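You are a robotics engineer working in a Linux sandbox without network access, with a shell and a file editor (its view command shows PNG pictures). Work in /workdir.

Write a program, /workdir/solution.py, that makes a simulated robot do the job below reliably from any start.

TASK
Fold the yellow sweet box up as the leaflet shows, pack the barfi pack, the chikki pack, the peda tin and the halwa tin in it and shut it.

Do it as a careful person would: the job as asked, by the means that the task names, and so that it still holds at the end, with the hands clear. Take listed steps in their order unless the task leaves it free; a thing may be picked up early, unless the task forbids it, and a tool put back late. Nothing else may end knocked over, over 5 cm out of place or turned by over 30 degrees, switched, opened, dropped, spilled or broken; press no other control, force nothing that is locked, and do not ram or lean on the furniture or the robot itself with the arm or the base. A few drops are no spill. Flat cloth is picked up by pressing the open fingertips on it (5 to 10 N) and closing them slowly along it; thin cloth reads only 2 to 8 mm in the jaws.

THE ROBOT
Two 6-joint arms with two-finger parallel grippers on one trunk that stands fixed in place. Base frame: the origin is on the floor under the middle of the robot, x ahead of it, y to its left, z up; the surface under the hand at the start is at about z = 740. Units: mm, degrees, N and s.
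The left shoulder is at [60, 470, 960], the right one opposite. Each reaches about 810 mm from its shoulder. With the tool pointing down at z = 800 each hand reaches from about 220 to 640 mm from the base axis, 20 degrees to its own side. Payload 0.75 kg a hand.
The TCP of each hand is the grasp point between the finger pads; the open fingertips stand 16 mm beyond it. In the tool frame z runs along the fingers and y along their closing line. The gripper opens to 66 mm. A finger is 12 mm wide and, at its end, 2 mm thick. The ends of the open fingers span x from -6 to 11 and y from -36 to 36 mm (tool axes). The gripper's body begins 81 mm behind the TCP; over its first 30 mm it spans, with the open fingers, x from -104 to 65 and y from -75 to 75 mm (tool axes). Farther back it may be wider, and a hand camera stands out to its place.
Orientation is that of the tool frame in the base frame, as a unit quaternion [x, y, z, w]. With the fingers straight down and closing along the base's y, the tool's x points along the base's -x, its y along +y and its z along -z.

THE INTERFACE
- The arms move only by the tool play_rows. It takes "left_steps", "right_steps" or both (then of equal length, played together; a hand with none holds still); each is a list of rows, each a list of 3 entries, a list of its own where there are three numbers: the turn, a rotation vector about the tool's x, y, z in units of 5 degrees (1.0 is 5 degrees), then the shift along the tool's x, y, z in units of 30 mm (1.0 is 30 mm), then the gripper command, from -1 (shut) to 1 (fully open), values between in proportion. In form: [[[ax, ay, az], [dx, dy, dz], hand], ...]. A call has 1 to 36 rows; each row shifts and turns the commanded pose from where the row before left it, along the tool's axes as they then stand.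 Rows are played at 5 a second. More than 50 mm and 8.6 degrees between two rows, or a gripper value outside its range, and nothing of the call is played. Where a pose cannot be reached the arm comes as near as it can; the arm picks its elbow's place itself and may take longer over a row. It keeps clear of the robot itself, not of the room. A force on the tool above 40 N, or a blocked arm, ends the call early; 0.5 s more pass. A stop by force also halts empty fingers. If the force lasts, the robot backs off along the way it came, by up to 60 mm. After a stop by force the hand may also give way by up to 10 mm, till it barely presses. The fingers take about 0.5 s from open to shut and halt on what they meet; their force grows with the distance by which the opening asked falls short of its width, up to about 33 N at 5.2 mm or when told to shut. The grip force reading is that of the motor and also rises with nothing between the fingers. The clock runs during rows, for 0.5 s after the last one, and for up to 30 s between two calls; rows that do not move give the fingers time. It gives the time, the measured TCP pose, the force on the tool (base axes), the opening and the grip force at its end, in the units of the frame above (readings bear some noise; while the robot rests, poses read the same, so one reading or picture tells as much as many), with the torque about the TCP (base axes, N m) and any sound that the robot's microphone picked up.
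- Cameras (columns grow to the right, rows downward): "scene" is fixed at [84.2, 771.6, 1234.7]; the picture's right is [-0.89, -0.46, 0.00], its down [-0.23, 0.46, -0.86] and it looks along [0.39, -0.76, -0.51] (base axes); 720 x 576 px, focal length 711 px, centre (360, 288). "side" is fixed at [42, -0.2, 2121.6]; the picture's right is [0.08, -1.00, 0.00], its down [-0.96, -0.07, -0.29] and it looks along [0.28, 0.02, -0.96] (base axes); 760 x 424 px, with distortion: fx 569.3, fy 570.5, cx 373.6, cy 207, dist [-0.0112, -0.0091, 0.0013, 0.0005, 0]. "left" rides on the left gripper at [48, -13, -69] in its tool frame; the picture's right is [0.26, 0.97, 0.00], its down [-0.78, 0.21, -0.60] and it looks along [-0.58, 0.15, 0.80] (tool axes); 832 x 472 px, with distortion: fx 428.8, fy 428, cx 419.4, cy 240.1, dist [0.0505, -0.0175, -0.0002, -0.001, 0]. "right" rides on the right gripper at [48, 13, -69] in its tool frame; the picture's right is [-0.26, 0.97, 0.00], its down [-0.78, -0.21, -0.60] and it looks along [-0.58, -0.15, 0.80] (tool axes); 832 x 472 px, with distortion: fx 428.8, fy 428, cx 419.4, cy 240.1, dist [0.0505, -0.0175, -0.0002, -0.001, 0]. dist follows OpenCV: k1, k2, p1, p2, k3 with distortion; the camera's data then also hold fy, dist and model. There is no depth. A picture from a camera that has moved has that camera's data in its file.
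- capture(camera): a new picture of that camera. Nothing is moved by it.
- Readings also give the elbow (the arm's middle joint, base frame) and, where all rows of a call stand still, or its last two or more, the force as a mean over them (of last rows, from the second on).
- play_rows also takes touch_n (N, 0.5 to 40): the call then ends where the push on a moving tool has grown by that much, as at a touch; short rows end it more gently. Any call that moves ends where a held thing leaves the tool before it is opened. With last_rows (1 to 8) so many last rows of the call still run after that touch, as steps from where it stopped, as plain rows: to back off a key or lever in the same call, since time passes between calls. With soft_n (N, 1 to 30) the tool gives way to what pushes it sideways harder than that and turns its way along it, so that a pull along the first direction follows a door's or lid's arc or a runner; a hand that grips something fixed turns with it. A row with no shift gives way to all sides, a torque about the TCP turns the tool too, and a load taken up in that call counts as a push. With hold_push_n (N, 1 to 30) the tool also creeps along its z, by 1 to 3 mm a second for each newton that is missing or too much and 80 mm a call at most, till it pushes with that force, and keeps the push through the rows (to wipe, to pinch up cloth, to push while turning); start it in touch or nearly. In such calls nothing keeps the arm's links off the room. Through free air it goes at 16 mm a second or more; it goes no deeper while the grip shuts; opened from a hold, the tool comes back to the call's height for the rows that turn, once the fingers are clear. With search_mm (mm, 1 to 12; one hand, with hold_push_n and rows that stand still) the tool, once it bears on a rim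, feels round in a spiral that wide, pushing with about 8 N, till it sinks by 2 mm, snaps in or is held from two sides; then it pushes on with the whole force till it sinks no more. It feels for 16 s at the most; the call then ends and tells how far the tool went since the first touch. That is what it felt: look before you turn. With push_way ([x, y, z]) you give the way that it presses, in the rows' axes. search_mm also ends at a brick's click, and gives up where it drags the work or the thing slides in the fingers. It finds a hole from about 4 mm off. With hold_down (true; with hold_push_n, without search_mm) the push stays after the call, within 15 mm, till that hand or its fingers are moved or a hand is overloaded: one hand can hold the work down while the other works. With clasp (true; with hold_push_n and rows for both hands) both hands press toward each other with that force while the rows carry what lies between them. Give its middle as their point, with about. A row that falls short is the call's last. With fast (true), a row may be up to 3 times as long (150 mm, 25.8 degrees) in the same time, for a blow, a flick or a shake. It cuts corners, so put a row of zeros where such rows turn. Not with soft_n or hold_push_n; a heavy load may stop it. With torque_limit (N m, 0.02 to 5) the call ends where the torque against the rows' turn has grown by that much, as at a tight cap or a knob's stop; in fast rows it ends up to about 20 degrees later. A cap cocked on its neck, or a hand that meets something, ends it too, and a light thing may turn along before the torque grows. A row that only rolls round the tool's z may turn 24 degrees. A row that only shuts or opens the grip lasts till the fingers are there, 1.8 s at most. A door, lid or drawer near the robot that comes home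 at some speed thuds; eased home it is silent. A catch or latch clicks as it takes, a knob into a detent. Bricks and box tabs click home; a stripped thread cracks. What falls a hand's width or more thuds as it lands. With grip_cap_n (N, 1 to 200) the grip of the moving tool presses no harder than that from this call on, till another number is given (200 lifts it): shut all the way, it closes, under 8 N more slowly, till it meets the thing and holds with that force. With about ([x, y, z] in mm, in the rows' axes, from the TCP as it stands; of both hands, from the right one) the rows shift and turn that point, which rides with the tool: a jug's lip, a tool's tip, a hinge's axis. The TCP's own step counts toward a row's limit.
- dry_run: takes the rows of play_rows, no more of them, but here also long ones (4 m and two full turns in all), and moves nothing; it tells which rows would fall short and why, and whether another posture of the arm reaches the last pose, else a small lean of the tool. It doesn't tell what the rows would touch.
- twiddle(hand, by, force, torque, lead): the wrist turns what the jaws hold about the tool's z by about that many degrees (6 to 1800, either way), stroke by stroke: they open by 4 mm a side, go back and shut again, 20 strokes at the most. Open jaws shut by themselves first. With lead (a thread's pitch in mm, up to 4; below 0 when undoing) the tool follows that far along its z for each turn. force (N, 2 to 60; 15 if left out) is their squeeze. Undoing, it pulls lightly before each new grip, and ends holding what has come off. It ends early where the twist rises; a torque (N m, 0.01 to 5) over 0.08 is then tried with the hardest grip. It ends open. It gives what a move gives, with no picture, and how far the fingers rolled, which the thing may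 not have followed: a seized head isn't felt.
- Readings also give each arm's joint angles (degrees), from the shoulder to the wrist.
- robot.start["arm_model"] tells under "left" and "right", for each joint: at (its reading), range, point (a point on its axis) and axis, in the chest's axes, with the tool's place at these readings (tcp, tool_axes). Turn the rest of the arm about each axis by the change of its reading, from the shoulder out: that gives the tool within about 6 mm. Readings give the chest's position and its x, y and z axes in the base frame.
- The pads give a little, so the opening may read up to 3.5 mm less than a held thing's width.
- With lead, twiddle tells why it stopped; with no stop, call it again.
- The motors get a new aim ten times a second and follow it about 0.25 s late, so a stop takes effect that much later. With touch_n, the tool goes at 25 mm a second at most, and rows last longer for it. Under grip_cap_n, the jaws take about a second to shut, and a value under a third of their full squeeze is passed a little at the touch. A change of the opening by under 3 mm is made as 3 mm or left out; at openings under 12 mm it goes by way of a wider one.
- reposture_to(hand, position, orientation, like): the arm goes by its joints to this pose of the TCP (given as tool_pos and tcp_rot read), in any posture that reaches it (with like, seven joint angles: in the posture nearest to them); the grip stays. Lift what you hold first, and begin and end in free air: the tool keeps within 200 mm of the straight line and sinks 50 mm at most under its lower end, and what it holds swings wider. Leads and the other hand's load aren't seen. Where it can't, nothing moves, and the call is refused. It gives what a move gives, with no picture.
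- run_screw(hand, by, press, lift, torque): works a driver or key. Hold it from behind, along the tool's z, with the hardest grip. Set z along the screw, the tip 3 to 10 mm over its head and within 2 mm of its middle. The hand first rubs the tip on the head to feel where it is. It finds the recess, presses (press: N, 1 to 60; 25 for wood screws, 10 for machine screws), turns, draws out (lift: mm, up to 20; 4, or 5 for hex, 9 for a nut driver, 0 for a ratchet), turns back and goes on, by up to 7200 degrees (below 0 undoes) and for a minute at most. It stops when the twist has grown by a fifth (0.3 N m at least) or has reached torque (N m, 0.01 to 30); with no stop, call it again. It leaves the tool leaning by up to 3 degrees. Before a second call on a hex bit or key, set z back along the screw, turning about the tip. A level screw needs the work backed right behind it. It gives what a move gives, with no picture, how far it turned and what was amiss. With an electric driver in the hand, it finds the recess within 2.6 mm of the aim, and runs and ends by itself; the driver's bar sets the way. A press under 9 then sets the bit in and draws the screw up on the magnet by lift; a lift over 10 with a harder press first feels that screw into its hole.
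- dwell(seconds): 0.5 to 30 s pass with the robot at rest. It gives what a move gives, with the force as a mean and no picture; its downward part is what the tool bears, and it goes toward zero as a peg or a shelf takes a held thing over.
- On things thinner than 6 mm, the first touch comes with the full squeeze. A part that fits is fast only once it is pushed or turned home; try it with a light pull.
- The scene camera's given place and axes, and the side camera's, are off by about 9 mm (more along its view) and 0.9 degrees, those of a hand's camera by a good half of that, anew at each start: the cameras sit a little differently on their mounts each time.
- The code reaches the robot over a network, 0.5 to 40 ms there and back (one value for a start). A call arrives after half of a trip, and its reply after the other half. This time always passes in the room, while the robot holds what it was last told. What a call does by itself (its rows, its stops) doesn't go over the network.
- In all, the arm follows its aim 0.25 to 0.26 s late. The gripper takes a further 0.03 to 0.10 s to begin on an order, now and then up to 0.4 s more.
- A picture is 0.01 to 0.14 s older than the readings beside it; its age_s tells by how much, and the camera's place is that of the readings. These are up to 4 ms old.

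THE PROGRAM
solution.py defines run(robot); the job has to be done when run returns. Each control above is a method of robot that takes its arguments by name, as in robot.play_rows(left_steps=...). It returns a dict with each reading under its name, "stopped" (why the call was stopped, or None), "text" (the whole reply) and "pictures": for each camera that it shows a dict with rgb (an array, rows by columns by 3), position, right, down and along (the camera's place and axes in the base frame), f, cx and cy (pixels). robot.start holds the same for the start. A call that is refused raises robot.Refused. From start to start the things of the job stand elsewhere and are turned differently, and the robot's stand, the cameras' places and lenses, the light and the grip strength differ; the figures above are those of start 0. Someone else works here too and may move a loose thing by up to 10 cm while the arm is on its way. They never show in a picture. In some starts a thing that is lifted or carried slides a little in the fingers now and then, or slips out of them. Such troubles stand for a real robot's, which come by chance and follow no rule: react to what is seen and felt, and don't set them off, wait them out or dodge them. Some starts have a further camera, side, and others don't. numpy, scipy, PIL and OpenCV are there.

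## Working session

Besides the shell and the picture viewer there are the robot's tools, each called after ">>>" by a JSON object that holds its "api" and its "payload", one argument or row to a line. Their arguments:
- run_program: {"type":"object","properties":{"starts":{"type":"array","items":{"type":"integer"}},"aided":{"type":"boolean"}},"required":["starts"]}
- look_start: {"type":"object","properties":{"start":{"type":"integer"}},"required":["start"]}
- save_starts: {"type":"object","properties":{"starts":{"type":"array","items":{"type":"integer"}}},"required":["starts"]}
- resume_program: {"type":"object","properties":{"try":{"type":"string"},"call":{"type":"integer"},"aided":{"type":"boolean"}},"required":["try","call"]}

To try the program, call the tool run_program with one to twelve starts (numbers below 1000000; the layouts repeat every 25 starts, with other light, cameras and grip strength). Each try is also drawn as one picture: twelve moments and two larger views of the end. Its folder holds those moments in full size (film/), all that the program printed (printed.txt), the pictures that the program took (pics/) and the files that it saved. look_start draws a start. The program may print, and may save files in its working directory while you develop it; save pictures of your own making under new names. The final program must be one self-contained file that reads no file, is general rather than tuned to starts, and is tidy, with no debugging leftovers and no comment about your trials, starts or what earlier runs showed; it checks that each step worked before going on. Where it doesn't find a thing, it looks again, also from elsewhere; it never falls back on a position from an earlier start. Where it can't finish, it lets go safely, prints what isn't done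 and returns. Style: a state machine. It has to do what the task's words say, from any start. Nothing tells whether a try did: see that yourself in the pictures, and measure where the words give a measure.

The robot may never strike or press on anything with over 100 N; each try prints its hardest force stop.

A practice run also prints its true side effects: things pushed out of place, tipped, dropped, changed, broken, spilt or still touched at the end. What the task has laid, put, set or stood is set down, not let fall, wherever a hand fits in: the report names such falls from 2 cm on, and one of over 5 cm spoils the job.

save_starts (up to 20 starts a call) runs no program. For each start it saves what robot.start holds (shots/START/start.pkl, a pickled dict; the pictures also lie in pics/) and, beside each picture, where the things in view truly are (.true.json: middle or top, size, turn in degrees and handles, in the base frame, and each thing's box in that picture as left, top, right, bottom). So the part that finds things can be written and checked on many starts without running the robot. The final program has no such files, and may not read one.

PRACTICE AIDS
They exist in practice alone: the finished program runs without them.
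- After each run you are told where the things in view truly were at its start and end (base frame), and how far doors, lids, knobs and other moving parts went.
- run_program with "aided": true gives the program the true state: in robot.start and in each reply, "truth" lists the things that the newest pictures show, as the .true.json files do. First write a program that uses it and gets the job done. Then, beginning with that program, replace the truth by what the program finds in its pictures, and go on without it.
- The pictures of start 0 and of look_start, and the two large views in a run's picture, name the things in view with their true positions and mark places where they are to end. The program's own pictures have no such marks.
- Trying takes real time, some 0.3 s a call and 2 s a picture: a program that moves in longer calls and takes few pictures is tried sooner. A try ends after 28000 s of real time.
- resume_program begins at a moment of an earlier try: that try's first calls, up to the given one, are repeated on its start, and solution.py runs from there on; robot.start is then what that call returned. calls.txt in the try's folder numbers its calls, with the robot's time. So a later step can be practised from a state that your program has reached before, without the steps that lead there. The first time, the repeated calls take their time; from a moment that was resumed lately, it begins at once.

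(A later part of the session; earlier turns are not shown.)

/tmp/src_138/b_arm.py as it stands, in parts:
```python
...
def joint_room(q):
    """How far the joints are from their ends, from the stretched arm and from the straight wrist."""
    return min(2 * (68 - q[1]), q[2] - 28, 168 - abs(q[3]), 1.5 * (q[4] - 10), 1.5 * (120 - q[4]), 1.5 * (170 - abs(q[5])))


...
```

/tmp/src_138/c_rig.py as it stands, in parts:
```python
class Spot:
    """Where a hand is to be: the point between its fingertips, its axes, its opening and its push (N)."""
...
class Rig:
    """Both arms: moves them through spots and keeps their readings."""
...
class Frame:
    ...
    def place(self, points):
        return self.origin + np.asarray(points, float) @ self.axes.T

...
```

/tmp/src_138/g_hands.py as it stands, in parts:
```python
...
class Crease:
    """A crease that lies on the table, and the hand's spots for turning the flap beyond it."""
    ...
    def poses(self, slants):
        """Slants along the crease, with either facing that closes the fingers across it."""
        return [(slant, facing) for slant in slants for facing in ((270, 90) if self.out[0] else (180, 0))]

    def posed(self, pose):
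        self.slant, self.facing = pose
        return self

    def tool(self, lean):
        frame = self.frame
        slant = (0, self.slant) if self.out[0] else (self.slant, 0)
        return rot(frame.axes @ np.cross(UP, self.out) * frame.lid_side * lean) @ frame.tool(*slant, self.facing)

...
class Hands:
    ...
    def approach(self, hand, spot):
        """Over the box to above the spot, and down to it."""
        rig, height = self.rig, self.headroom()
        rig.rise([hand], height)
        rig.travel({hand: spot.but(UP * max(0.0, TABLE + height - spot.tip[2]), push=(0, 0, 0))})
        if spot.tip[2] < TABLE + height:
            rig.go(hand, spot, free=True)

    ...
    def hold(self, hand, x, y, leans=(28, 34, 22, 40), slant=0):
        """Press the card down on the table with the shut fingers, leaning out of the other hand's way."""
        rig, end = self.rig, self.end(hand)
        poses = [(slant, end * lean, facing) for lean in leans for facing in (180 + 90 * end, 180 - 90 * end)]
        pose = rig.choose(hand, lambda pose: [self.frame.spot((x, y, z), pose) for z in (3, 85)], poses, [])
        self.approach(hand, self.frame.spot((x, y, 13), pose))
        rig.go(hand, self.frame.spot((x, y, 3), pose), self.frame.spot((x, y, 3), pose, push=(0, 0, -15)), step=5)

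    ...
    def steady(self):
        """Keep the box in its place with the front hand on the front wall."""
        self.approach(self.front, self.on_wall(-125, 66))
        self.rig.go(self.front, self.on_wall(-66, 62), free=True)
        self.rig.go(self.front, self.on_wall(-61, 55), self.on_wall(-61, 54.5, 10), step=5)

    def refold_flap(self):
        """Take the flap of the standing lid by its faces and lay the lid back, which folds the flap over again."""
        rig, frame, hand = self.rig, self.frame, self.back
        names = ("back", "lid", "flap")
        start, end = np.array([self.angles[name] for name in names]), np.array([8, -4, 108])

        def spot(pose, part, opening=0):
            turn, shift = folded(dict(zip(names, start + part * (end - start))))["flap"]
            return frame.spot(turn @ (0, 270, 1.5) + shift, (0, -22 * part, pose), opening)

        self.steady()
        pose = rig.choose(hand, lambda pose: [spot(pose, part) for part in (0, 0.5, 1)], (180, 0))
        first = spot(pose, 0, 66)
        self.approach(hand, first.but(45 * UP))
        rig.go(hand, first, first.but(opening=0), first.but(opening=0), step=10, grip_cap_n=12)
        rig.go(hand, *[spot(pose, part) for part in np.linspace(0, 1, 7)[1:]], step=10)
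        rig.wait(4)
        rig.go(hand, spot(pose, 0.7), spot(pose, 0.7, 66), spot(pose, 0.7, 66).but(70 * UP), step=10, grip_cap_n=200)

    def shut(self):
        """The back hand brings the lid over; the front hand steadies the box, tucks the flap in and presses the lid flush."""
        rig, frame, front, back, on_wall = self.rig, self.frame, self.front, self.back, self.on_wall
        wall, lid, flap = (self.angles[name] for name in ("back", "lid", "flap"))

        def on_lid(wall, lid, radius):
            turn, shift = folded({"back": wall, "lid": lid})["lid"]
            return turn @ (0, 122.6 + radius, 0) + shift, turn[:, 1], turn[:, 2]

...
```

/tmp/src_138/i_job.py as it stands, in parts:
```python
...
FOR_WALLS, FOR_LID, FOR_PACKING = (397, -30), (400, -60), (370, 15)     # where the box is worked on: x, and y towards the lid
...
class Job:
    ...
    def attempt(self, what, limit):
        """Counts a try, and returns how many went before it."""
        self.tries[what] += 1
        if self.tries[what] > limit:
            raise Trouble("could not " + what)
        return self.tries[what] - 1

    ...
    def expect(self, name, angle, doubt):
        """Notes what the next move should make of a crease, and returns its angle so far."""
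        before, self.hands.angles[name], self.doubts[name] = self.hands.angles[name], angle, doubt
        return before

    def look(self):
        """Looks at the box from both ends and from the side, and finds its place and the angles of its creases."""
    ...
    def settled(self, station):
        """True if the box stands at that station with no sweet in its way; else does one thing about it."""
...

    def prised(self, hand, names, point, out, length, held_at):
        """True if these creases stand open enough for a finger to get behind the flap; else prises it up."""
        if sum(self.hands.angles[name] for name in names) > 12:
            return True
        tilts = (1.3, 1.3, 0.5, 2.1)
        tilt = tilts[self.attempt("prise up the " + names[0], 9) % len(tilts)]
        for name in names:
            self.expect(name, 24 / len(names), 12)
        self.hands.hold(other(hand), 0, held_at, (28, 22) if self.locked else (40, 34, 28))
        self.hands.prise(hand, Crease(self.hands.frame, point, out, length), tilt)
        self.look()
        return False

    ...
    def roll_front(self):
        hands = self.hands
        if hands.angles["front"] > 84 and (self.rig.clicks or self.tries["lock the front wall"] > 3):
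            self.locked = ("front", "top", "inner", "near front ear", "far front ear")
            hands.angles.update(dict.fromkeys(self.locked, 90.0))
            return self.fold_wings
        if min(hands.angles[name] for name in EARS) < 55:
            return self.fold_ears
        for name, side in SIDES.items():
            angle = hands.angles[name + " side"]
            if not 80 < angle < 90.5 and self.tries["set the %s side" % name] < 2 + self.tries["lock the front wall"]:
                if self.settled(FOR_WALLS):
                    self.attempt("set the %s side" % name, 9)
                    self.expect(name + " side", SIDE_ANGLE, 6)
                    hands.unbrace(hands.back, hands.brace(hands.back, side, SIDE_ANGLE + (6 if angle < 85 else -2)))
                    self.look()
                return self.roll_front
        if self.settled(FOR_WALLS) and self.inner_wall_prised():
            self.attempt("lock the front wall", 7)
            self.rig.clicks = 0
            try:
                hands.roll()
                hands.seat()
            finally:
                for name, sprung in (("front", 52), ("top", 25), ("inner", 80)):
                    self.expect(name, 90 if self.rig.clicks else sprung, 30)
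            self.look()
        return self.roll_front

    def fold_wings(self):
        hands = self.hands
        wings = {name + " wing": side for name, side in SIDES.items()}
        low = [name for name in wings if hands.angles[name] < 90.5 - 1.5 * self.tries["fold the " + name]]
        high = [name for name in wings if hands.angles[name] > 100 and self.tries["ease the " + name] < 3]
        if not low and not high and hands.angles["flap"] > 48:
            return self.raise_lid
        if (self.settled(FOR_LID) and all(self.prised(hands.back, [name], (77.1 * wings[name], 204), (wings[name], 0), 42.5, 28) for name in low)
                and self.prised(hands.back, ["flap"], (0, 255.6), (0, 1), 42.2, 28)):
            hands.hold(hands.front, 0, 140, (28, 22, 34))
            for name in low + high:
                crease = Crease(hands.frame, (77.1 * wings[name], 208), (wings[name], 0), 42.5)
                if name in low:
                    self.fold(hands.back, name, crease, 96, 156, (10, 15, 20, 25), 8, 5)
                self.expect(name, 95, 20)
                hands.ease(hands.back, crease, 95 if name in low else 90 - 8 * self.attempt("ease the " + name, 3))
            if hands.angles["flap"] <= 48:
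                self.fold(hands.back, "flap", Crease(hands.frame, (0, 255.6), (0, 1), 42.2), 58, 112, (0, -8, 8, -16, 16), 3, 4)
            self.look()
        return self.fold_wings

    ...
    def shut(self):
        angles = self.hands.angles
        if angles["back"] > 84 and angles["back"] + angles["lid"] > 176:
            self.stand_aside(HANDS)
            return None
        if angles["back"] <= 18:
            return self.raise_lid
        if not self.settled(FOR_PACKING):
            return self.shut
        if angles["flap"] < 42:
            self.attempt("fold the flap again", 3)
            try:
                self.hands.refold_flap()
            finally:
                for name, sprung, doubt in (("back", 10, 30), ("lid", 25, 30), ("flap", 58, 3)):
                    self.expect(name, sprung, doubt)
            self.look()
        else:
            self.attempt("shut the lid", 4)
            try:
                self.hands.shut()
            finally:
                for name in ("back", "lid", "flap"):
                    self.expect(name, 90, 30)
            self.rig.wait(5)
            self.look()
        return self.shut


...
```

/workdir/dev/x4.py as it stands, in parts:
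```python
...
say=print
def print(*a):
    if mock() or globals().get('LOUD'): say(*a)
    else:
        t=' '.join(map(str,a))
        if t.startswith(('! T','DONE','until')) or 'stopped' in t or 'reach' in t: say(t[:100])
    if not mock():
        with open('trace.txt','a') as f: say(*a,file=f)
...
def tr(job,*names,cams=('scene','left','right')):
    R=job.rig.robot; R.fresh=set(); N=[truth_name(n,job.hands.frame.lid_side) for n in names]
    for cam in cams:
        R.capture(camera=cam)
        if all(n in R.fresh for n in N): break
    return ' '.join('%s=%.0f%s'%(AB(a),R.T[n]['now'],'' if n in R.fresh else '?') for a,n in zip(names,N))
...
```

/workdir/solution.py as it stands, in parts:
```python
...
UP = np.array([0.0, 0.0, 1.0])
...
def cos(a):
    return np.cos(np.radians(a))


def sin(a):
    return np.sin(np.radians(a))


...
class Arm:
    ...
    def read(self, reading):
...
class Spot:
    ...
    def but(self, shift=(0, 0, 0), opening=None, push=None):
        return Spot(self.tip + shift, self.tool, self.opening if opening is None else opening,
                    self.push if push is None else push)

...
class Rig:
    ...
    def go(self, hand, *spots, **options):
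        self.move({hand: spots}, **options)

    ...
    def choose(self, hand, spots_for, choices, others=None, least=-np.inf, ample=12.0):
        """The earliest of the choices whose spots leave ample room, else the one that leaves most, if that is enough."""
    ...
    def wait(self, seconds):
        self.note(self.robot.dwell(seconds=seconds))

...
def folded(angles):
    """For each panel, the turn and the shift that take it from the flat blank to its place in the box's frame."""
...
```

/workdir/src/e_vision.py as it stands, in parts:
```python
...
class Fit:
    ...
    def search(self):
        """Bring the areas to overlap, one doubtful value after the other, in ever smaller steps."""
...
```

View /workdir/v/a.png

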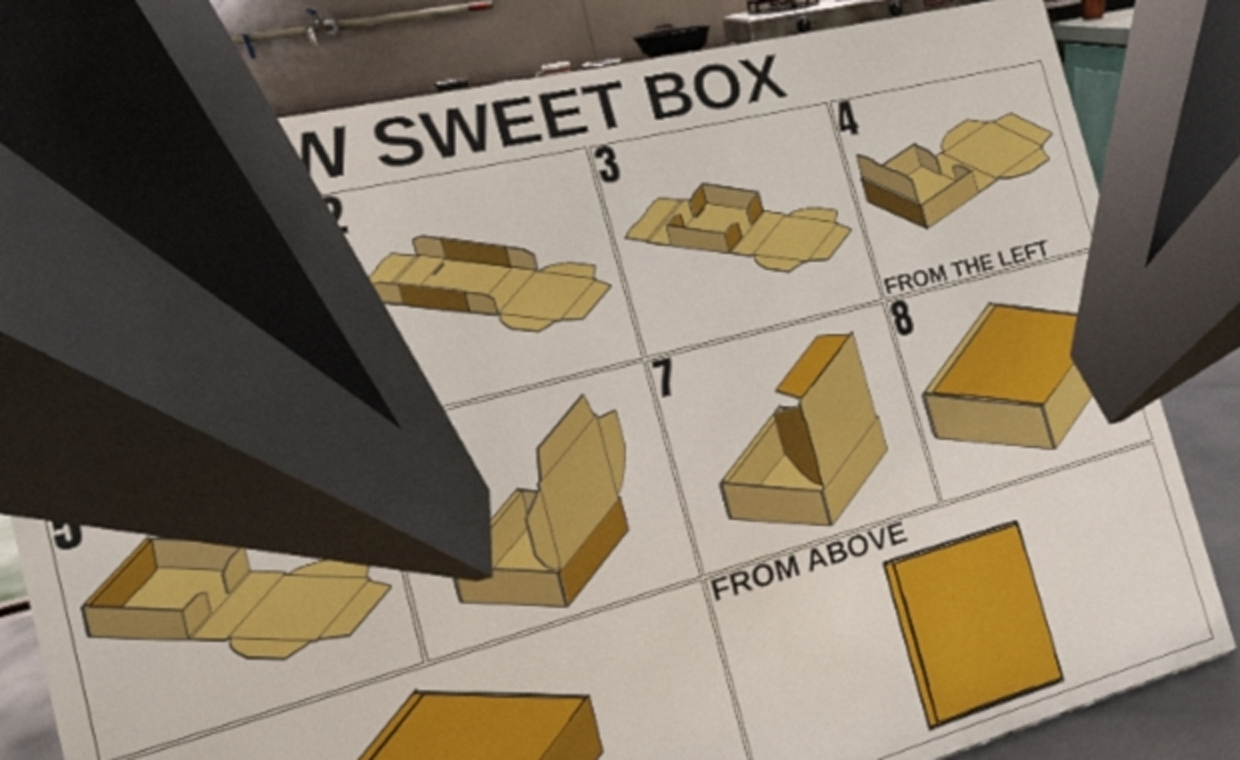

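```bash
cd /workdir; rm -rf /tmp/src_139; cp -r src /tmp/src_139; python - <<'E'
s=open('src/g_hands.py').read()
a=s.index('    def refold_flap(self):'); b=s.index('    def shut(self):')
new='''    def swing_lid(self, upright):
        """Take the flap by its faces, stand the back wall and the lid upright if asked, then lay them back, which folds the flap."""
        rig, frame, hand = self.rig, self.frame, self.back
        names = ("back", "lid", "flap")
        start = np.array([self.angles[name] for name in names])
        taken = start + (0, 0, max(0.0, 48 - start.sum()))
        top, end = ((89, 1, 15), (0, 0, 108)) if upright else (taken, (8, -4, 108))

        def edge(angles):
            turn, shift = folded(dict(zip(names, angles)))["flap"]
            return turn @ (0, 297.8, 1.5) + shift

        def spot(facing, angles, depth=25, gap=0, opening=0):
            """The outer fingertip that far beyond the flap's edge, and that far behind it."""
            lean = min(42, 90 - sum(angles))
            along, across = np.array([(0, -sin(lean), -cos(lean)), (0, cos(lean), -sin(lean))])
            return frame.spot(edge(angles) + depth * along + (gap - opening / 2) * across, (0, lean, facing), opening)

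        if upright:
            self.hold(self.front, 30, 1, (28,), 8)
        else:
            self.steady()
        low = min(25, (edge(start)[2] - 9) / cos(42))
        facing = rig.choose(hand, lambda facing: [spot(facing, start, low, 9, 50), spot(facing, top), spot(facing, end)], (180, 0))
        self.approach(hand, spot(facing, start, low - 10, 10, 50))
        rig.go(hand, spot(facing, start, low, 9, 50).but(push=-2 * UP), spot(facing, start, low + 8, 0, 50), spot(facing, taken, 25, 2, 50), step=6)
        rig.go(hand, spot(facing, taken, 25, 2, 25), spot(facing, taken), spot(facing, taken), grip_cap_n=12)
        if upright:
            rig.go(hand, *[spot(facing, angles) for angles in np.linspace(taken, top, 10)[1:]], step=12)
        rig.go(hand, *[spot(facing, angles) for angles in np.linspace(top, end, 10)[1:]], spot(facing, end).but(push=-3 * UP), step=12)
        rig.wait(4)
        eased = (*end[:2], 80)
        rig.go(hand, spot(facing, eased), spot(facing, eased, 25, 20, 50), spot(facing, eased, -45, 20, 50), step=10, grip_cap_n=200)

'''
open('src/g_hands.py','w').write(s[:a]+new+s[b:])
s=open('src/i_job.py').read()
s=s.replace('self.hands.refold_flap()','self.hands.swing_lid(False)')
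s=s.replace('''            hands.angles.update(dict.fromkeys(self.locked, 90.0))
            return self.fold_wings
''','''            hands.angles.update(dict.fromkeys(self.locked, 90.0))
            return self.fold_back
''')
s=s.replace('''    def fold_wings(self):
''','''    def fold_back(self):
        """The back wall is folded up, and laid back with the lid so that the wings can be creased against the table."""
        hands = self.hands
        if hands.angles["flap"] > 44 and hands.angles["back"] < 4:
            return self.fold_wings
        if self.settled(FOR_LID) and (hands.angles["back"] > 4 or self.prised(hands.back, ["flap"], (0, 255.6), (0, 1), 42.2, 28)):
            self.attempt("fold the back wall", 5)
            try:
                hands.swing_lid(True)
            finally:
                self.expect("back", 2, 12)
                self.expect("flap", 58, 30)
            self.look()
        return self.fold_back

    def fold_wings(self):
''')
open('src/i_job.py','w').write(s)
E
for s in 118 117 116; do grep -E '== fold_wings' runs/139_start$s/trace.txt; done
sh dev/mk.sh "STRICT=0;LOUD=1;UNTIL='fold_wings';RESUME='139_start118:$(grep -E '== fold_wings' runs/139_start118/trace.txt | cut -d' ' -f1) 139_start117:$(grep -E '== fold_wings' runs/139_start117/trace.txt | cut -d' ' -f1)'
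_r=restore
def restore(job,d): d['state']='fold_back'; _r(job,d)
_g=Rig.go
def go(s,h,*a,**k):
    _g(s,h,*a,**k)
    if sys._getframe(1).f_code.co_name=='swing_lid': say(s.robot.n,tr(JOB,'back','lid','flap'),'w%.1f'%s.arms[h].width,s.arms[h].force.round())
Rig.go=go"; tail -9 solution.py
```

```text
292 == fold_wings t=757
311 == fold_wings t=773
348 == fold_wings t=840
    job.state=exp
STRICT=0;LOUD=1;UNTIL='fold_wings';RESUME='139_start118:292 139_start117:311'
_r=restore
def restore(job,d): d['state']='fold_back'; _r(job,d)
_g=Rig.go
def go(s,h,*a,**k):
    _g(s,h,*a,**k)
    if sys._getframe(1).f_code.co_name=='swing_lid': say(s.robot.n,tr(JOB,'back','lid','flap'),'w%.1f'%s.arms[h].width,s.arms[h].force.round())
Rig.go=go
```

>>> {"api": "resume_program", "payload": {
  "try": "139_start118",
  "call": 292,
  "aided": true
}}

```text
start 118: the program ran to its end; ended at 1049 s after 139 calls; force stops 0; side effects: none; picture: runs/140_start118/film.png
truly, at the start (base frame, mm): yellow sweet box middle [443.0, -51.0, 741.0], turned -17.0 degrees; barfi pack middle [417.0, -397.0, 751.0], turned 49.0 degrees; yellow sweet box inside top [444.0, -49.0, 743.0], turned -17.0 degrees; chikki pack middle [536.0, -305.0, 750.0], turned -164.0 degrees; peda tin middle [474.0, 358.0, 751.0], turned -38.0 degrees; halwa tin middle [597.0, 394.0, 751.0], turned 76.0 degrees; yellow sweet box inner wall middle [397.0, -198.0, 741.0], turned to -0.0 degrees (shut 90.0, open 0.0); yellow sweet box wall top middle [405.0, -171.0, 741.0], turned to -0.0 degrees (shut 90.0, open 0.0); yellow sweet box front wall middle [414.0, -143.0, 741.0], turned to -0.0 degrees (shut 90.0, open 0.0); yellow sweet box left back ear middle [370.0, 74.0, 741.0],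 turned to 0.0 degrees (shut 90.0, open 0.0); yellow sweet box left lid wing middle [409.0, 162.0, 741.0], turned to 0.0 degrees (shut 90.0, open 0.0); yellow sweet box right front ear middle [516.0, -176.0, 741.0], turned to -0.0 degrees (shut 90.0, open 0.0); yellow sweet box left front ear middle [312.0, -111.0, 741.0], turned to -0.0 degrees (shut 90.0, open 0.0); yellow sweet box left side middle [341.0, -18.0, 741.0], turned to -0.0 degrees (shut 90.0, open 0.0); yellow sweet box back wall middle [472.0, 42.0, 741.0], turned to -0.0 degrees (shut 90.0, open 0.0); yellow sweet box lid middle [500.0, 130.0, 741.0], turned to -0.0 degrees (shut 90.0, open 0.0)
truly, at the end (base frame, mm): yellow sweet box middle [397.0, -66.0, 741.0], turned 1.0 degrees; barfi pack middle [417.0, -397.0, 751.0], turned 49.0 degrees; yellow sweet box inside top [397.0, -64.0, 743.0], turned 1.0 degrees; chikki pack middle [536.0, -305.0, 750.0], turned -164.0 degrees; peda tin middle [474.0, 358.0, 751.0], turned -38.0 degrees; halwa tin middle [597.0, 394.0, 751.0], turned 76.0 degrees; yellow sweet box lid flap middle [393.0, 195.0, 786.0], turned to 63.5 degrees (shut 90.0, open 0.0); yellow sweet box wall top middle [398.0, -134.0, 793.0], turned to 89.1 degrees (shut 90.0, open 0.0); yellow sweet box front wall middle [398.0, -137.0, 767.0], turned to 89.4 degrees (shut 90.0, open 0.0); yellow sweet box inner wall middle [398.0, -130.0, 767.0], turned to 90.1 degrees (shut 90.0, open 0.0); yellow sweet box left front ear middle [345.0, -135.0, 767.0], turned to 89.6 degrees (shut 90.0, open 0.0); yellow sweet box right front ear middle [450.0, -133.0, 767.0], turned to 89.6 degrees (shut 90.0, open 0.0); yellow sweet box lid middle [394.0, 123.0, 755.0], turned to 5.7 degrees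 (shut 90.0, open 0.0); yellow sweet box left side middle [315.0, -67.0, 767.0], turned to 89.5 degrees (shut 90.0, open 0.0); yellow sweet box right lid wing middle [490.0, 127.0, 756.0], turned to 0.3 degrees (shut 90.0, open 0.0); yellow sweet box right side middle [478.0, -64.0, 767.0], turned to 89.5 degrees (shut 90.0, open 0.0)
truly, parts that move: yellow sweet box inner wall turns from 90 (shut) to 0 (open) degrees: -0 at the start, -0 to 134.5 on the way, 90.1 at the end; yellow sweet box wall top turns from 90 (shut) to 0 (open) degrees: -0 at the start, -0 to 92.4 on the way, 89.1 at the end; yellow sweet box front wall turns from 90 (shut) to 0 (open) degrees: -0 at the start, -0.2 to 90.6 on the way, 89.4 at the end; yellow sweet box left back ear turns from 90 (shut) to 0 (open) degrees: 0 at the start, -67.8 to 168.9 on the way, 86.9 at the end; yellow sweet box left lid wing turns from 90 (shut) to 0 (open) degrees: 0 at the start, 0 to 0.5 on the way, 0.4 at the end; yellow sweet box right front ear turns from 90 (shut) to 0 (open) degrees: -0 at the start, -75.9 to 172 on the way, 89.6 at the end; yellow sweet box left front ear turns from 90 (shut) to 0 (open) degrees: -0 at the start, -67.8 to 172 on the way, 89.6 at the end; yellow sweet box left side turns from 90 (shut) to 0 (open) degrees: -0 at the start, -0 to 157.6 on the way, 89.5 at the end
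292 == fold_back t=757
302 look 0.98 [402 -60 0] e-0.4,5.4,1.1 fr=90(89) to=90(90) in=90(90) fs=90(90) ffe=90(90) fbe=85(89) ns=90(90) nfe=90(90) nbe=83(87)
316 look 0.99 [401 -60 0] e-0.6,5.4,1.0 fl=27(26)
322 ba=1 li=1 fl=29 w50.1 [ 1.  1. -6.]
324 ba=0 li=0 fl=28 w20.2 [-1. -0.  3.]
326 ba=65 li=11 fl=29 w2.2 [-2. 12. -0.]
328 ba=1 li=-1 fl=107 w2.2 [-3.  4.  6.]
331 ba=5 li=-1? fl=61 w49.8 [-0. -0. -5.]
339 look 0.98 [401 -59 0] e0.3,5.3,0.3 ba=5(5) fl=62(61)
345 ba=5 li=-1 fl=61 w49.8 [ 6. -4. -6.]
347 ba=5 li=-1 fl=61 w22.9 [ 4. -2. -4.]
349 ba=50 li=25 fl=45 w5.0 [13. -5.  8.]
351 ba=0 li=-0 fl=110 w2.5 [ 0. -5. 19.]
354 ba=5 li=-0? fl=64 w49.6 [ 0.  0. -4.]
362 look 0.98 [400 -59 0] e-0.7,6.3,0.5 fl=60(64) nbe=101(87)
368 ba=5 li=4 fl=64 w49.6 [ 6. -4. -5.]
370 ba=5 li=3 fl=59 w1.9 [ 4. -3.  0.]
372 ba=57 li=20 fl=29 w2.4 [4. 6. 1.]
374 ba=0 li=-0 fl=108 w2.2 [-3.  0. 11.]
377 ba=4 li=-0? fl=62 w49.6 [-1. -1. -5.]
385 look 0.98 [397 -59 1] e0.4,5.7,0.8 li=4(3) nbe=82(87)
391 ba=4 li=3 fl=62 w49.6 [ 7. -5. -4.]
393 ba=4 li=3 fl=62 w22.9 [ 6. -4. -4.]
395 ba=48 li=28 fl=37 w3.8 [-1. 14.  2.]
397 ba=0 li=-0 fl=108 w2.5 [-2. -0. 18.]
400 ba=4 li=-0? fl=63 w50.4 [-0. -1. -6.]
408 look 0.97 [397 -60 1] e-0.0,5.1,1.1 fl=66(63)
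414 ba=4 li=5 fl=63 w49.9 [ 5. -4. -5.]
416 ba=4 li=5 fl=63 w24.1 [ 5. -4. -4.]
418 ba=32 li=50 fl=24 w2.4 [11. -6.  5.]
420 ba=0 li=-0 fl=110 w2.4 [-4. -0. 25.]
423 ba=4 li=-0? fl=64 w49.8 [ 0. -0. -5.]
431 look 0.98 [397 -60 1] e-0.1,5.6,0.3 fl=51(64)
431 == fold_wings t=1049
until 431
```

```bash
cd /workdir; grep -A1 -E '^(31[7-9]|32[0-9]) ' runs/140_start118/log.txt | cut -c1-150; grep '!call' runs/140_start118/trace.txt | head -5; ls runs/140_start118/pics | grep png | tr '\n' ' ' | cut -c1-500
```

```text
317 play hold.approach.travel l F[ 5 -1 -2] w66 g0 r F[-7 -6  1] w0 g24
      r e[-0.4 -0.   0.8]
318 play swing_lid.hold.approach l F[ 5  0 -2] w66 g0 r F[-4 -4  2] w0 g25
      r e[0.1 0.5 2.2]
319 play fold_back.swing_lid.hold l F[ 4  0 -3] w66 g0 r F[-1 -1 22] w0 g25
      r e[-0.9 -1.1 -0. ]
320 play swing_lid.approach.travel l F[-5  2  3] w50 g0 r F[-2  0 24] w0 g25
      l e[-0.9  0.8 -2.2]
321 play fold_back.swing_lid.approach l F[-5  2  3] w50 g0 r F[-1 -1 24] w0 g25
      l e[-0.7  0.2 -1. ]
322 play fold_back.swing_lid l F[ 1  1 -6] w50 g0 r F[-1 -1 24] w0 g25
      l e[ 0.3  1.  -0.3]
323 capt fold_back.swing_lid.tr {'camera': 'scene'}
324 play fold_back.swing_lid l F[-1  0  3] w20 g0 r F[-1 -1 24] w0 g25
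      l e[-0.8 -0.1 -2.1]
325 capt fold_back.swing_lid.tr {'camera': 'scene'}
326 play fold_back.swing_lid l F[-2 12  0] w2 g14 r F[-1 -1 23] w0 g25
      l e[23.3 14.2  5.1]
327 capt fold_back.swing_lid.tr {'camera': 'scene'}
328 play fold_back.swing_lid l F[-3  4  6] w2 g14 r F[ 0  1 24] w0 g25
      l e[-1.  -0.9 -0.4]
329 capt fold_back.swing_lid.tr {'camera': 'scene'}
330 dwel fold_back.swing_lid.wait l F[-3  4  6] w2 g14 r F[-1  0 23] w0 g25
338_scene.png 346_left.png 347_right.png 348_scene.png 360_left.png 361_right.png 362_scene.png 369_scene.png 371_scene.png 373_scene.png 375_scene.png 378_scene.png 379_left.png 380_right.png 383_left.png 384_right.png 385_scene.png 392_scene.png 394_scene.png 396_scene.png 398_scene.png 401_scene.png 402_left.png 403_right.png 406_left.png 407_right.png 408_scene.png 415_scene.png 417_scene.png 419_scene.png 421_scene.png 424_scene.png 425_left.png 426_right.png 429_left.png 430_right.png 431_
```

```bash
cd /workdir; ls runs/140_start118/pics | grep png | tr '\n' ' ' | cut -c1-300; ls runs/140_start118/film; python - <<'E'
import cv2,numpy as np,glob
F=[f for k in (371,373,396,419) for f in glob.glob('runs/140_start118/pics/%03d_scene.png'%k)]
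I=[cv2.imread(f)[60:480,220:720] for f in F]
cv2.imwrite('v/a.png',np.vstack([np.hstack(I[:2]),np.hstack(I[2:])]))
E
```

```text
338_scene.png 346_left.png 347_right.png 348_scene.png 360_left.png 361_right.png 362_scene.png 369_scene.png 371_scene.png 373_scene.png 375_scene.png 378_scene.png 379_left.png 380_right.png 383_left.png 384_right.png 385_scene.png 392_scene.png 394_scene.png 396_scene.png 398_scene.png 401_scene.
00_0s.png
01_102s.png
02_218s.png
03_354s.png
04_697s.png
05_840s.png
06_888s.png
07_937s.png
08_984s.png
09_1018s.png
10_1032s.png
11_1049s.png
```

View /workdir/v/a.png

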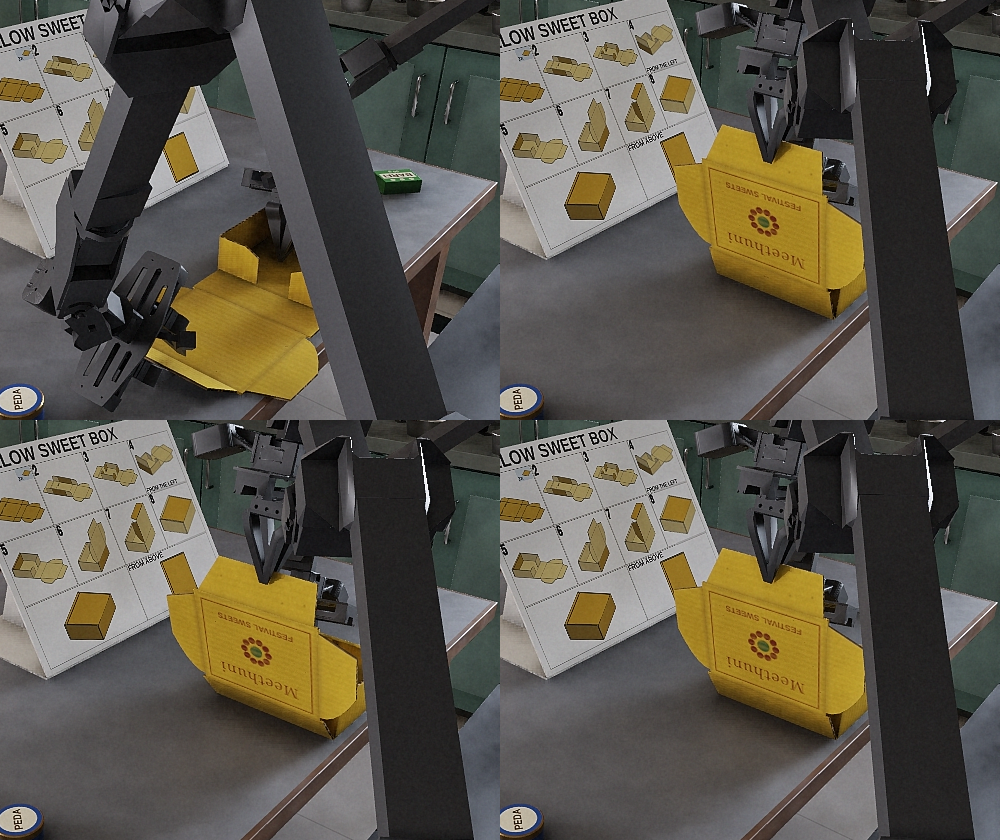

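```bash
cd /workdir; python - <<'E'
s=open('src/g_hands.py').read()
a=s.index('    def swing_lid(self'); b=s.index('    def shut(self):')
new='''    def swing_lid(self, upright):
        """Take the flap by its faces, stand the back wall and the lid upright if asked, then lay them back, which folds the flap."""
        rig, frame, hand = self.rig, self.frame, self.back
        names, crease = ("back", "lid", "flap"), Crease(frame, (0, 255.6), (0, 1), 42.2)
        start = np.array([self.angles[name] for name in names])
        taken = start + (0, 0, max(0.0, 48 - start.sum()))
        top, end = ((90, 0, 2), (0, 0, 106)) if upright else (taken, (8, -4, 108))

        def edge(angles):
            turn, shift = folded(dict(zip(names, angles)))["flap"]
            return turn @ (0, 297.8, 1.5) + shift

        def spot(pose, angles, depth=24, gap=0, opening=0, pull=0):
            """The outer fingertip that far beyond the flap's edge and that far behind it, pulling the lid straight."""
            lean = min(42, 90 - sum(angles))
            tip = edge(angles) - depth * crease.along(90 - lean) + (gap - opening / 2) * crease.along(-lean)
            return Spot(frame.place(tip), crease.posed(pose).tool(lean), opening, pull * frame.axes @ crease.along(angles[0]))

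        if upright:
            self.hold(self.front, 30, 1, (28,), 8)
        else:
            self.steady()
        low = min(24, (edge(start)[2] - 10) / cos(42))
        pose = rig.choose(hand, lambda pose: [spot(pose, start, low, 9, 50), spot(pose, top), spot(pose, end)], crease.poses((0, -10, -16, -22, -28)))
        self.approach(hand, spot(pose, start, low - 10, 10, 50))
        rig.go(hand, spot(pose, start, low, 9, 50).but(push=-2 * UP), spot(pose, start, low + 8, 0, 50), spot(pose, taken, 24, 2, 50), step=6)
        rig.go(hand, spot(pose, taken, 24, 2, 25), *[spot(pose, taken)] * 5, grip_cap_n=14)
        if upright:
            rig.go(hand, *[spot(pose, angles, pull=5) for angles in np.linspace(taken, top, 10)[1:]], step=12)
        rig.go(hand, *[spot(pose, angles) for angles in np.linspace(top, end, 10)[1:]], spot(pose, end).but(push=-3 * UP), step=12)
        rig.wait(7 if upright else 4)
        eased = (*end[:2], 80)
        rig.go(hand, spot(pose, eased), spot(pose, eased, 24, 20, 50), spot(pose, eased, -45, 20, 50), step=10, grip_cap_n=200)

'''
open('src/g_hands.py','w').write(s[:a]+new+s[b:])
s=open('src/i_job.py').read()
s=s.replace('''hands.angles["flap"] > 44 and hands.angles["back"] < 4:''','''hands.angles["flap"] > 44 and hands.angles["back"] < 9:''')
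s=s.replace('''(hands.angles["back"] > 4 or self.prised''','''(hands.angles["back"] > 6 or self.prised''').replace('self.expect("back", 2, 12)','self.expect("back", 4, 12)')
open('src/i_job.py','w').write(s)
E
cat > /tmp/x.txt <<'E'
STRICT=0;LOUD=1;UNTIL='pack';RESUME='139_start118:292 139_start117:311'
_r=restore
def restore(job,d): d['state']='fold_back'; _r(job,d)
_g=Rig.go
def go(s,h,*a,**k):
    _g(s,h,*a,**k)
    if sys._getframe(1).f_code.co_name=='swing_lid': say(s.robot.n,tr(JOB,'back','lid','flap'),'w%.1f'%s.arms[h].width,s.arms[h].force.round(),'room %.0f'%joint_room(s.arms[h].q),sys._getframe(1).f_locals['pose'])
Rig.go=go
E
sh dev/mk.sh "$(cat /tmp/x.txt)"
```

```text
(no output)
```

>>> {"api": "resume_program", "payload": {
  "try": "139_start118",
  "call": 292,
  "aided": true
}}

```text
start 118: the program ran to its end; ended at 1297 s after 215 calls; force stops 2, the hardest at 40 N; side effects: none; picture: runs/141_start118/film.png
truly, at the start (base frame, mm): yellow sweet box middle [443.0, -51.0, 741.0], turned -17.0 degrees; barfi pack middle [417.0, -397.0, 751.0], turned 49.0 degrees; yellow sweet box inside top [444.0, -49.0, 743.0], turned -17.0 degrees; chikki pack middle [536.0, -305.0, 750.0], turned -164.0 degrees; peda tin middle [474.0, 358.0, 751.0], turned -38.0 degrees; halwa tin middle [597.0, 394.0, 751.0], turned 76.0 degrees; yellow sweet box inner wall middle [397.0, -198.0, 741.0], turned to -0.0 degrees (shut 90.0, open 0.0); yellow sweet box wall top middle [405.0, -171.0, 741.0], turned to -0.0 degrees (shut 90.0, open 0.0); yellow sweet box front wall middle [414.0, -143.0, 741.0], turned to -0.0 degrees (shut 90.0, open 0.0); yellow sweet box left back ear middle [370.0, 74.0, 741.0], turned to 0.0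 degrees (shut 90.0, open 0.0); yellow sweet box left lid wing middle [409.0, 162.0, 741.0], turned to 0.0 degrees (shut 90.0, open 0.0); yellow sweet box right front ear middle [516.0, -176.0, 741.0], turned to -0.0 degrees (shut 90.0, open 0.0); yellow sweet box left front ear middle [312.0, -111.0, 741.0], turned to -0.0 degrees (shut 90.0, open 0.0); yellow sweet box left side middle [341.0, -18.0, 741.0], turned to -0.0 degrees (shut 90.0, open 0.0); yellow sweet box back wall middle [472.0, 42.0, 741.0], turned to -0.0 degrees (shut 90.0, open 0.0); yellow sweet box lid middle [500.0, 130.0, 741.0], turned to -0.0 degrees (shut 90.0, open 0.0)
truly, at the end (base frame, mm): yellow sweet box middle [373.0, 8.0, 741.0], turned 0.0 degrees; barfi pack middle [417.0, -397.0, 751.0], turned 49.0 degrees; yellow sweet box inside top [373.0, 10.0, 743.0], turned 0.0 degrees; chikki pack middle [536.0, -305.0, 750.0], turned -164.0 degrees; peda tin middle [474.0, 358.0, 751.0], turned -38.0 degrees; halwa tin middle [597.0, 394.0, 751.0], turned 76.0 degrees; yellow sweet box lid flap middle [373.0, 245.0, 846.0], turned to 60.2 degrees (shut 90.0, open 0.0); yellow sweet box wall top middle [372.0, -60.0, 793.0], turned to 86.8 degrees (shut 90.0, open 0.0); yellow sweet box lid middle [373.0, 184.0, 795.0], turned to -0.9 degrees (shut 90.0, open 0.0); yellow sweet box left lid wing middle [296.0, 179.0, 814.0], turned to 92.3 degrees (shut 90.0, open 0.0); yellow sweet box right lid wing middle [448.0, 179.0, 814.0], turned to 96.2 degrees (shut 90.0, open 0.0); yellow sweet box front wall middle [372.0, -64.0, 767.0], turned to 89.4 degrees (shut 90.0, open 0.0); yellow sweet box inner wall middle [372.0, -56.0, 768.0], turned to 92.4 degrees (shut 90.0, open 0.0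); yellow sweet box left front ear middle [320.0, -60.0, 767.0], turned to 89.6 degrees (shut 90.0, open 0.0); yellow sweet box right front ear middle [425.0, -60.0, 767.0], turned to 89.6 degrees (shut 90.0, open 0.0); yellow sweet box left side middle [291.0, 8.0, 767.0], turned to 89.5 degrees (shut 90.0, open 0.0)
truly, parts that move: yellow sweet box inner wall turns from 90 (shut) to 0 (open) degrees: -0 at the start, -0 to 92.4 on the way, 92.4 at the end; yellow sweet box wall top turns from 90 (shut) to 0 (open) degrees: -0 at the start, -0 to 91.4 on the way, 86.8 at the end; yellow sweet box front wall turns from 90 (shut) to 0 (open) degrees: -0 at the start, -0 to 90 on the way, 89.4 at the end; yellow sweet box left back ear turns from 90 (shut) to 0 (open) degrees: 0 at the start, 0 to 87 on the way, 86.7 at the end; yellow sweet box left lid wing turns from 90 (shut) to 0 (open) degrees: 0 at the start, 0 to 160.7 on the way, 92.3 at the end; yellow sweet box right front ear turns from 90 (shut) to 0 (open) degrees: -0 at the start, -0 to 89.6 on the way, 89.6 at the end; yellow sweet box left front ear turns from 90 (shut) to 0 (open) degrees: -0 at the start, -0 to 89.6 on the way, 89.6 at the end; yellow sweet box left side turns from 90 (shut) to 0 (open) degrees: -0 at the start, -0 to 89.6 on the way, 89.5 at the end
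292 == fold_back t=757
302 look 0.99 [402 -61 0] e0.1,5.2,0.2 fr=90(89) to=90(90) in=90(90) fs=90(90) ffe=90 fbe=84(89) ns=90(90) nfe=90(90) nbe=84(87)
316 look 0.99 [402 -61 0] e-0.2,5.8,1.1 fl=27(26)
322 swing_lid >> stopped in row 7 (left hand): the force on the tool passed its limit at 40 N (the readings are from after the 
335 look 0.98 [402 -62 0] e-0.2,5.5,1.0
341 swing_lid >> stopped in row 7 (left hand): the force on the tool passed its limit at 40 N (the readings are from after the 
354 look 0.98 [402 -61 -0] e-0.5,5.7,1.0
360 ba=1 li=1 fl=31 w49.6 [-1.  1. -6.] room 28 (-16, 180)
362 ba=0 li=-0 fl=44 w2.5 [-1.  1.  6.] room 33 (-16, 180)
364 ba=84 li=6 fl=3 w2.2 [ -8.  12. -10.] room 17 (-16, 180)
366 ba=0 li=-1 fl=105 w2.2 [-2.  3. 11.] room 61 (-16, 180)
369 ba=4 li=-1 fl=61 w49.6 [-0. -1. -5.] room 29 (-16, 180)
376 look 0.98 [401 -61 -0] e-0.4,5.6,0.9 ba=4(4) fl=62(61)
376 == fold_wings t=948
390 look 0.98 [400 -62 -0] e-0.6,5.5,0.9 nw=25(26)
404 look 0.99 [400 -62 0] e-0.6,6.0,0.3
418 look 0.98 [399 -64 1] e-0.0,5.8,0.6 fw=8(10)
432 look 0.98 [399 -64 1] e-0.0,5.4,1.1 fw=32(34)
463 look 0.98 [401 -62 3] e-0.7,5.5,0.3 fbe=89(89) fw=88(87) nw=92(92)
483 look 0.97 [401 -64 3] e0.3,5.5,0.5 ba=7(7) fw=97(96) nbe=90(87)
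483 == raise_lid t=1226
493 look 0.95 [372 15 0] e-1.3,5.5,0.2 to=90(87) nbe=86(87)
507 look 0.97 [372 13 1] e-1.4,4.5,0.5 ba=27(28) fbe=85(89) nbe=83(87)
507 == pack t=1297
until 507
```

```bash
cd /workdir; grep -A1 -E '^(32[0-3]|34[01]|35[89]|360) ' runs/141_start118/log.txt | cut -c1-120; grep -E '^(30|49)[ :]' runs/141_start118/calls.txt | cut -c1-700; grep -E '^322' runs/141_start118/calls.txt | cut -c1-700; tail -3 runs/141_start118/calls.txt | cut -c1-200
```

```text
320 play swing_lid.approach.travel l F[1 0 2] w50 g0 r F[ 3  4 21] w0 g25
      l e[-1.2 -0.3 -0.6]
321 play fold_back.swing_lid.approach l F[-5  1  5] w50 g0 r F[ 3  2 23] w0 g25
      l e[-1.6 -0.7 -0.9]
322 play fold_back.swing_lid l F[3 0 1] w50 g0 r F[2 1 3] w0 g25
      l e[ 1.6 24.1 -9.9]
323 play recover.withdraw.let_go l F[ 6 -3 -5] w66 g0 r F[2 1 1] w0 g25
      l e[-1.2  1.9 -2. ]
--
340 play fold_back.swing_lid.approach l F[-4  2  4] w50 g0 r F[-2  0 24] w0 g22
      l e[-1.5  0.5 -1.7]
341 play fold_back.swing_lid l F[ 3 -2 -1] w50 g0 r F[2 0 3] w0 g22
      l e[  0.9  23.3 -10.6]
--
358 play swing_lid.approach.travel l F[ 0 -1  3] w50 g0 r F[ 5  4 20] w0 g25
      l e[-0.   0.1 -0.2]
359 play fold_back.swing_lid.approach l F[-3  2  4] w50 g0 r F[ 3  3 20] w0 g25
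      l e[-1.6  0.2 -0.6]
360 play fold_back.swing_lid l F[-1  1 -6] w50 g0 r F[ 3  3 20] w0 g25
      l e[0.7 1.9 0.1]
30 71.1 s capture
49 130.3 s play_rows
322 826.7 s play_rows
505 1297.2 s capture
506 1297.2 s capture
507 1297.3 s capture
```

```bash
cd /workdir; python - <<'E'
def sub(f,a,b):
    s=open(f).read(); assert s.count(a)==1,(f,a,s.count(a)); open(f,'w').write(s.replace(a,b))
sub('src/g_hands.py','''        low = min(24, (edge(start)[2] - 10) / cos(42))
''','''        low = min(24, (edge(start)[2] - 14) / cos(42))         # a leaning finger that slides on the table digs in
''')
sub('src/g_hands.py','''spot(pose, start, low, 9, 50).but(push=-2 * UP), spot(pose, start, low + 8, 0, 50), spot(pose, taken, 24, 2, 50), step=6)''',
'''spot(pose, start, low, 9, 50), spot(pose, start, low + 8, 0, 50), spot(pose, taken, 24, 2, 50), step=6)''')
sub('src/g_hands.py','((90, 0, 2), (0, 0, 106))','((92, 0, 0), (0, 0, 104))')
sub('src/i_job.py','''    def prised(self, hand, names, point, out, length, held_at):''','''    def prised(self, hand, names, point, out, length, held_at, enough=12):''')
sub('src/i_job.py','''for name in names) > 12:''','''for name in names) > enough:''')
sub('src/i_job.py','''(hands.angles["back"] > 6 or self.prised(hands.back, ["flap"], (0, 255.6), (0, 1), 42.2, 28))''','''(hands.angles["back"] > 6 or self.prised(hands.back, ["flap"], (0, 255.6), (0, 1), 42.2, 28, 18))''')
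E
sed -i "s/UNTIL='pack'/UNTIL='raise_lid'/" /tmp/x.txt; sh dev/mk.sh "$(cat /tmp/x.txt)"
```

```text
(no output)
```

>>> {"api": "resume_program", "payload": {
  "try": "139_start117",
  "call": 311,
  "aided": true
}}

```text
start 117: the program ran to its end; ended at 1139 s after 148 calls; force stops 0; side effects: none; picture: runs/142_start117/film.png
truly, at the start (base frame, mm): yellow sweet box middle [434.0, 8.0, 741.0], turned -151.0 degrees; barfi pack middle [412.0, -322.0, 751.0], turned -109.0 degrees; yellow sweet box inside top [435.0, 7.0, 743.0], turned -151.0 degrees; chikki pack middle [653.0, -400.0, 750.0], turned -80.0 degrees; peda tin middle [543.0, 407.0, 751.0], turned -70.0 degrees; halwa tin middle [585.0, 283.0, 751.0], turned -109.0 degrees; yellow sweet box inner wall middle [358.0, 143.0, 741.0], turned to 0.0 degrees (shut 90.0, open 0.0); yellow sweet box wall top middle [372.0, 118.0, 741.0], turned to -0.0 degrees (shut 90.0, open 0.0); yellow sweet box front wall middle [386.0, 93.0, 741.0], turned to -0.0 degrees (shut 90.0, open 0.0); yellow sweet box right front ear middle [293.0, 41.0, 741.0], turned to -0.0 degrees (shut 90.0, open 0.0); yellow sweet box left front ear middle [480.0, 146.0, 741.0], turned to -0.0 degrees (shut 90.0, open 0.0); yellow sweet box right back ear middle [388.0, -128.0, 741.0], turned to 0.0 degrees (shut 90.0, open 0.0); yellow sweet box right side middle [340.0, -44.0, 741.0], turned to -0.0 degrees (shut 90.0, open 0.0); yellow sweet box right lid wing middle [444.0, -206.0, 741.0], turned to 0.0 degrees (shut 90.0, open 0.0); yellow sweet box left side middle [527.0, 61.0, 741.0], turned to -0.0 degrees (shut 90.0, open 0.0); yellow sweet box back wall middle [481.0, -77.0,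 741.0], turned to -0.0 degrees (shut 90.0, open 0.0)
truly, at the end (base frame, mm): yellow sweet box middle [399.0, 65.0, 741.0], turned 178.0 degrees; barfi pack middle [457.0, -353.0, 751.0], turned -110.0 degrees; yellow sweet box inside top [399.0, 63.0, 743.0], turned 178.0 degrees; chikki pack middle [653.0, -400.0, 750.0], turned -80.0 degrees; peda tin middle [543.0, 407.0, 751.0], turned -70.0 degrees; halwa tin middle [585.0, 283.0, 751.0], turned -109.0 degrees; yellow sweet box wall top middle [401.0, 133.0, 793.0], turned to 90.0 degrees (shut 90.0, open 0.0); yellow sweet box lid flap middle [392.0, -199.0, 778.0], turned to 59.1 degrees (shut 90.0, open 0.0); yellow sweet box front wall middle [402.0, 137.0, 767.0], turned to 89.4 degrees (shut 90.0, open 0.0); yellow sweet box inner wall middle [401.0, 129.0, 767.0], turned to 89.2 degrees (shut 90.0, open 0.0); yellow sweet box right front ear middle [349.0, 135.0, 767.0], turned to 89.6 degrees (shut 90.0, open 0.0); yellow sweet box left front ear middle [454.0, 132.0, 767.0], turned to 89.6 degrees (shut 90.0, open 0.0); yellow sweet box left lid wing middle [470.0, -127.0, 772.0], turned to 93.9 degrees (shut 90.0, open 0.0); yellow sweet box right lid wing middle [318.0, -123.0, 772.0], turned to 93.1 degrees (shut 90.0, open 0.0); yellow sweet box lid middle [394.0, -124.0, 753.0], turned to -0.1 degrees (shut 90.0, open 0.0); yellow sweet box right side middle [318.0, 67.0, 767.0], turned to 89.7 degrees (shut 90.0, open 0.0)
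truly, parts that move: yellow sweet box inner wall turns from 90 (shut) to 0 (open) degrees: 0 at the start, 0 to 136.5 on the way, 89.2 at the end; yellow sweet box wall top turns from 90 (shut) to 0 (open) degrees: -0 at the start, -0 to 93.9 on the way, 90 at the end; yellow sweet box front wall turns from 90 (shut) to 0 (open) degrees: -0 at the start, -0.2 to 90.6 on the way, 89.4 at the end; yellow sweet box right front ear turns from 90 (shut) to 0 (open) degrees: -0 at the start, -69.9 to 171.6 on the way, 89.6 at the end; yellow sweet box left front ear turns from 90 (shut) to 0 (open) degrees: -0 at the start, -69.3 to 172 on the way, 89.6 at the end; yellow sweet box right back ear turns from 90 (shut) to 0 (open) degrees: 0 at the start, -69.9 to 172 on the way, 88.6 at the end; yellow sweet box right side turns from 90 (shut) to 0 (open) degrees: -0 at the start, -0 to 158.2 on the way, 89.7 at the end; yellow sweet box right lid wing turns from 90 (shut) to 0 (open) degrees: 0 at the start, 0 to 163.2 on the way, 93.1 at the end
311 == fold_back t=773
321 look 0.98 [399 61 0] e-1.9,-4.3,0.1 fr=90(89) to=90(91) in=90(89) fs=87(90) ffe=90(90) fbe=105(89) ns=90(90) nfe=90(90) nbe=80(88)
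335 look 0.97 [399 60 0] e-1.6,-4.6,0.1 fl=23(26) fbe=108(89) nbe=78(88)
341 ba=1 li=1 fl=32 w49.8 [ 1. -2. -6.] room 28 (-16, 180)
343 ba=0 li=-0 fl=44 w2.5 [0. 2. 3.] room 32 (-16, 180)
345 ba=88 li=5 fl=-1 w2.2 [-10. -16. -12.] room 15 (-16, 180)
347 ba=0 li=-0 fl=102 w2.2 [-1. -1.  8.] room 57 (-16, 180)
350 ba=4 li=-0? fl=60 w50.4 [ 0.  0. -5.] room 28 (-16, 180)
358 look 0.97 [399 60 -0] e-1.1,-4.0,-0.0 ba=4(4) fl=59(60) fbe=127(89)
358 == fold_wings t=876
372 look 0.97 [399 60 0] e-1.1,-4.9,0.0 nw=26(28)
386 look 0.97 [398 60 -1] e-1.8,-4.5,0.3 fbe=117(89) nbe=83(89)
400 look 0.98 [398 60 -1] e-2.5,-4.6,0.2 fbe=92(89)
414 look 0.97 [397 61 -1] e-1.6,-4.3,0.1 fbe=114(89)
428 look 0.97 [397 61 -1] e-1.5,-4.3,-0.4 fbe=96(89) fw=19(22)
459 look 0.98 [398 61 -2] e-1.5,-3.7,0.4 fbe=89(89) fw=94(94) nbe=85(89) nw=93(93)
459 == raise_lid t=1139
until 459
```

```bash
cd /workdir; sed -i 's/((92, 0, 0), (0, 0, 104))/((90, 0, 0), (0, 0, 104))/; s/spot(pose, angles, pull=5)/spot(pose, angles, pull=4)/' src/g_hands.py; python - <<'E'
import glob,re,ast
from collections import defaultdict,Counter
S=defaultdict(list)
for f in sorted(glob.glob('runs/*/trace.txt')):
    n=int(f[5:8])
    if n<118: continue
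    t=open(f).read()
    if '== calibrate' not in t: continue
    m=re.search(r'DONE \d+ t=\d+ (\{.*\})',t)
    if not m: continue
    d=ast.literal_eval(m[1])
    for k in ['prise up the '+x for x in ('inner','near side','far side','near wing','far wing','flap')]+['fold the '+x for x in ('near side','far side','near wing','far wing','flap')]+['lock the front wall','shut the lid','raise the lid','bring the box to its place of work']+list(d):
        S[k].append((f,d.get(k,1)))
for k,v in S.items(): print(k,sorted(Counter(x for _,x in set(v)).items()))
E
```

```text
prise up the inner [(1, 18), (2, 10)]
prise up the near side [(1, 26), (2, 2)]
prise up the far side [(1, 3), (2, 23), (3, 1), (4, 1)]
prise up the near wing [(1, 20), (2, 3), (3, 4), (4, 1)]
prise up the far wing [(1, 3), (2, 16), (3, 3), (4, 6)]
prise up the flap [(1, 23), (2, 3), (4, 2)]
fold the near side [(1, 27), (2, 1)]
fold the far side [(1, 20), (2, 8)]
fold the near wing [(1, 27), (2, 1)]
fold the far wing [(1, 13), (2, 15)]
fold the flap [(1, 28)]
lock the front wall [(1, 27), (2, 1)]
shut the lid [(1, 28)]
raise the lid [(1, 27), (2, 1)]
bring the box to its place of work [(3, 4), (4, 16), (5, 5), (6, 2), (7, 1)]
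move the arms freely [(2, 3), (3, 1), (4, 1)]
pack the peda tin [(2, 3)]
find the flat box [(3, 4)]
pack the barfi pack [(2, 3)]
clear the peda tin [(2, 1)]
pack the chikki pack [(2, 1)]
clear the halwa tin [(2, 1)]
pack the halwa tin [(2, 2)]
```

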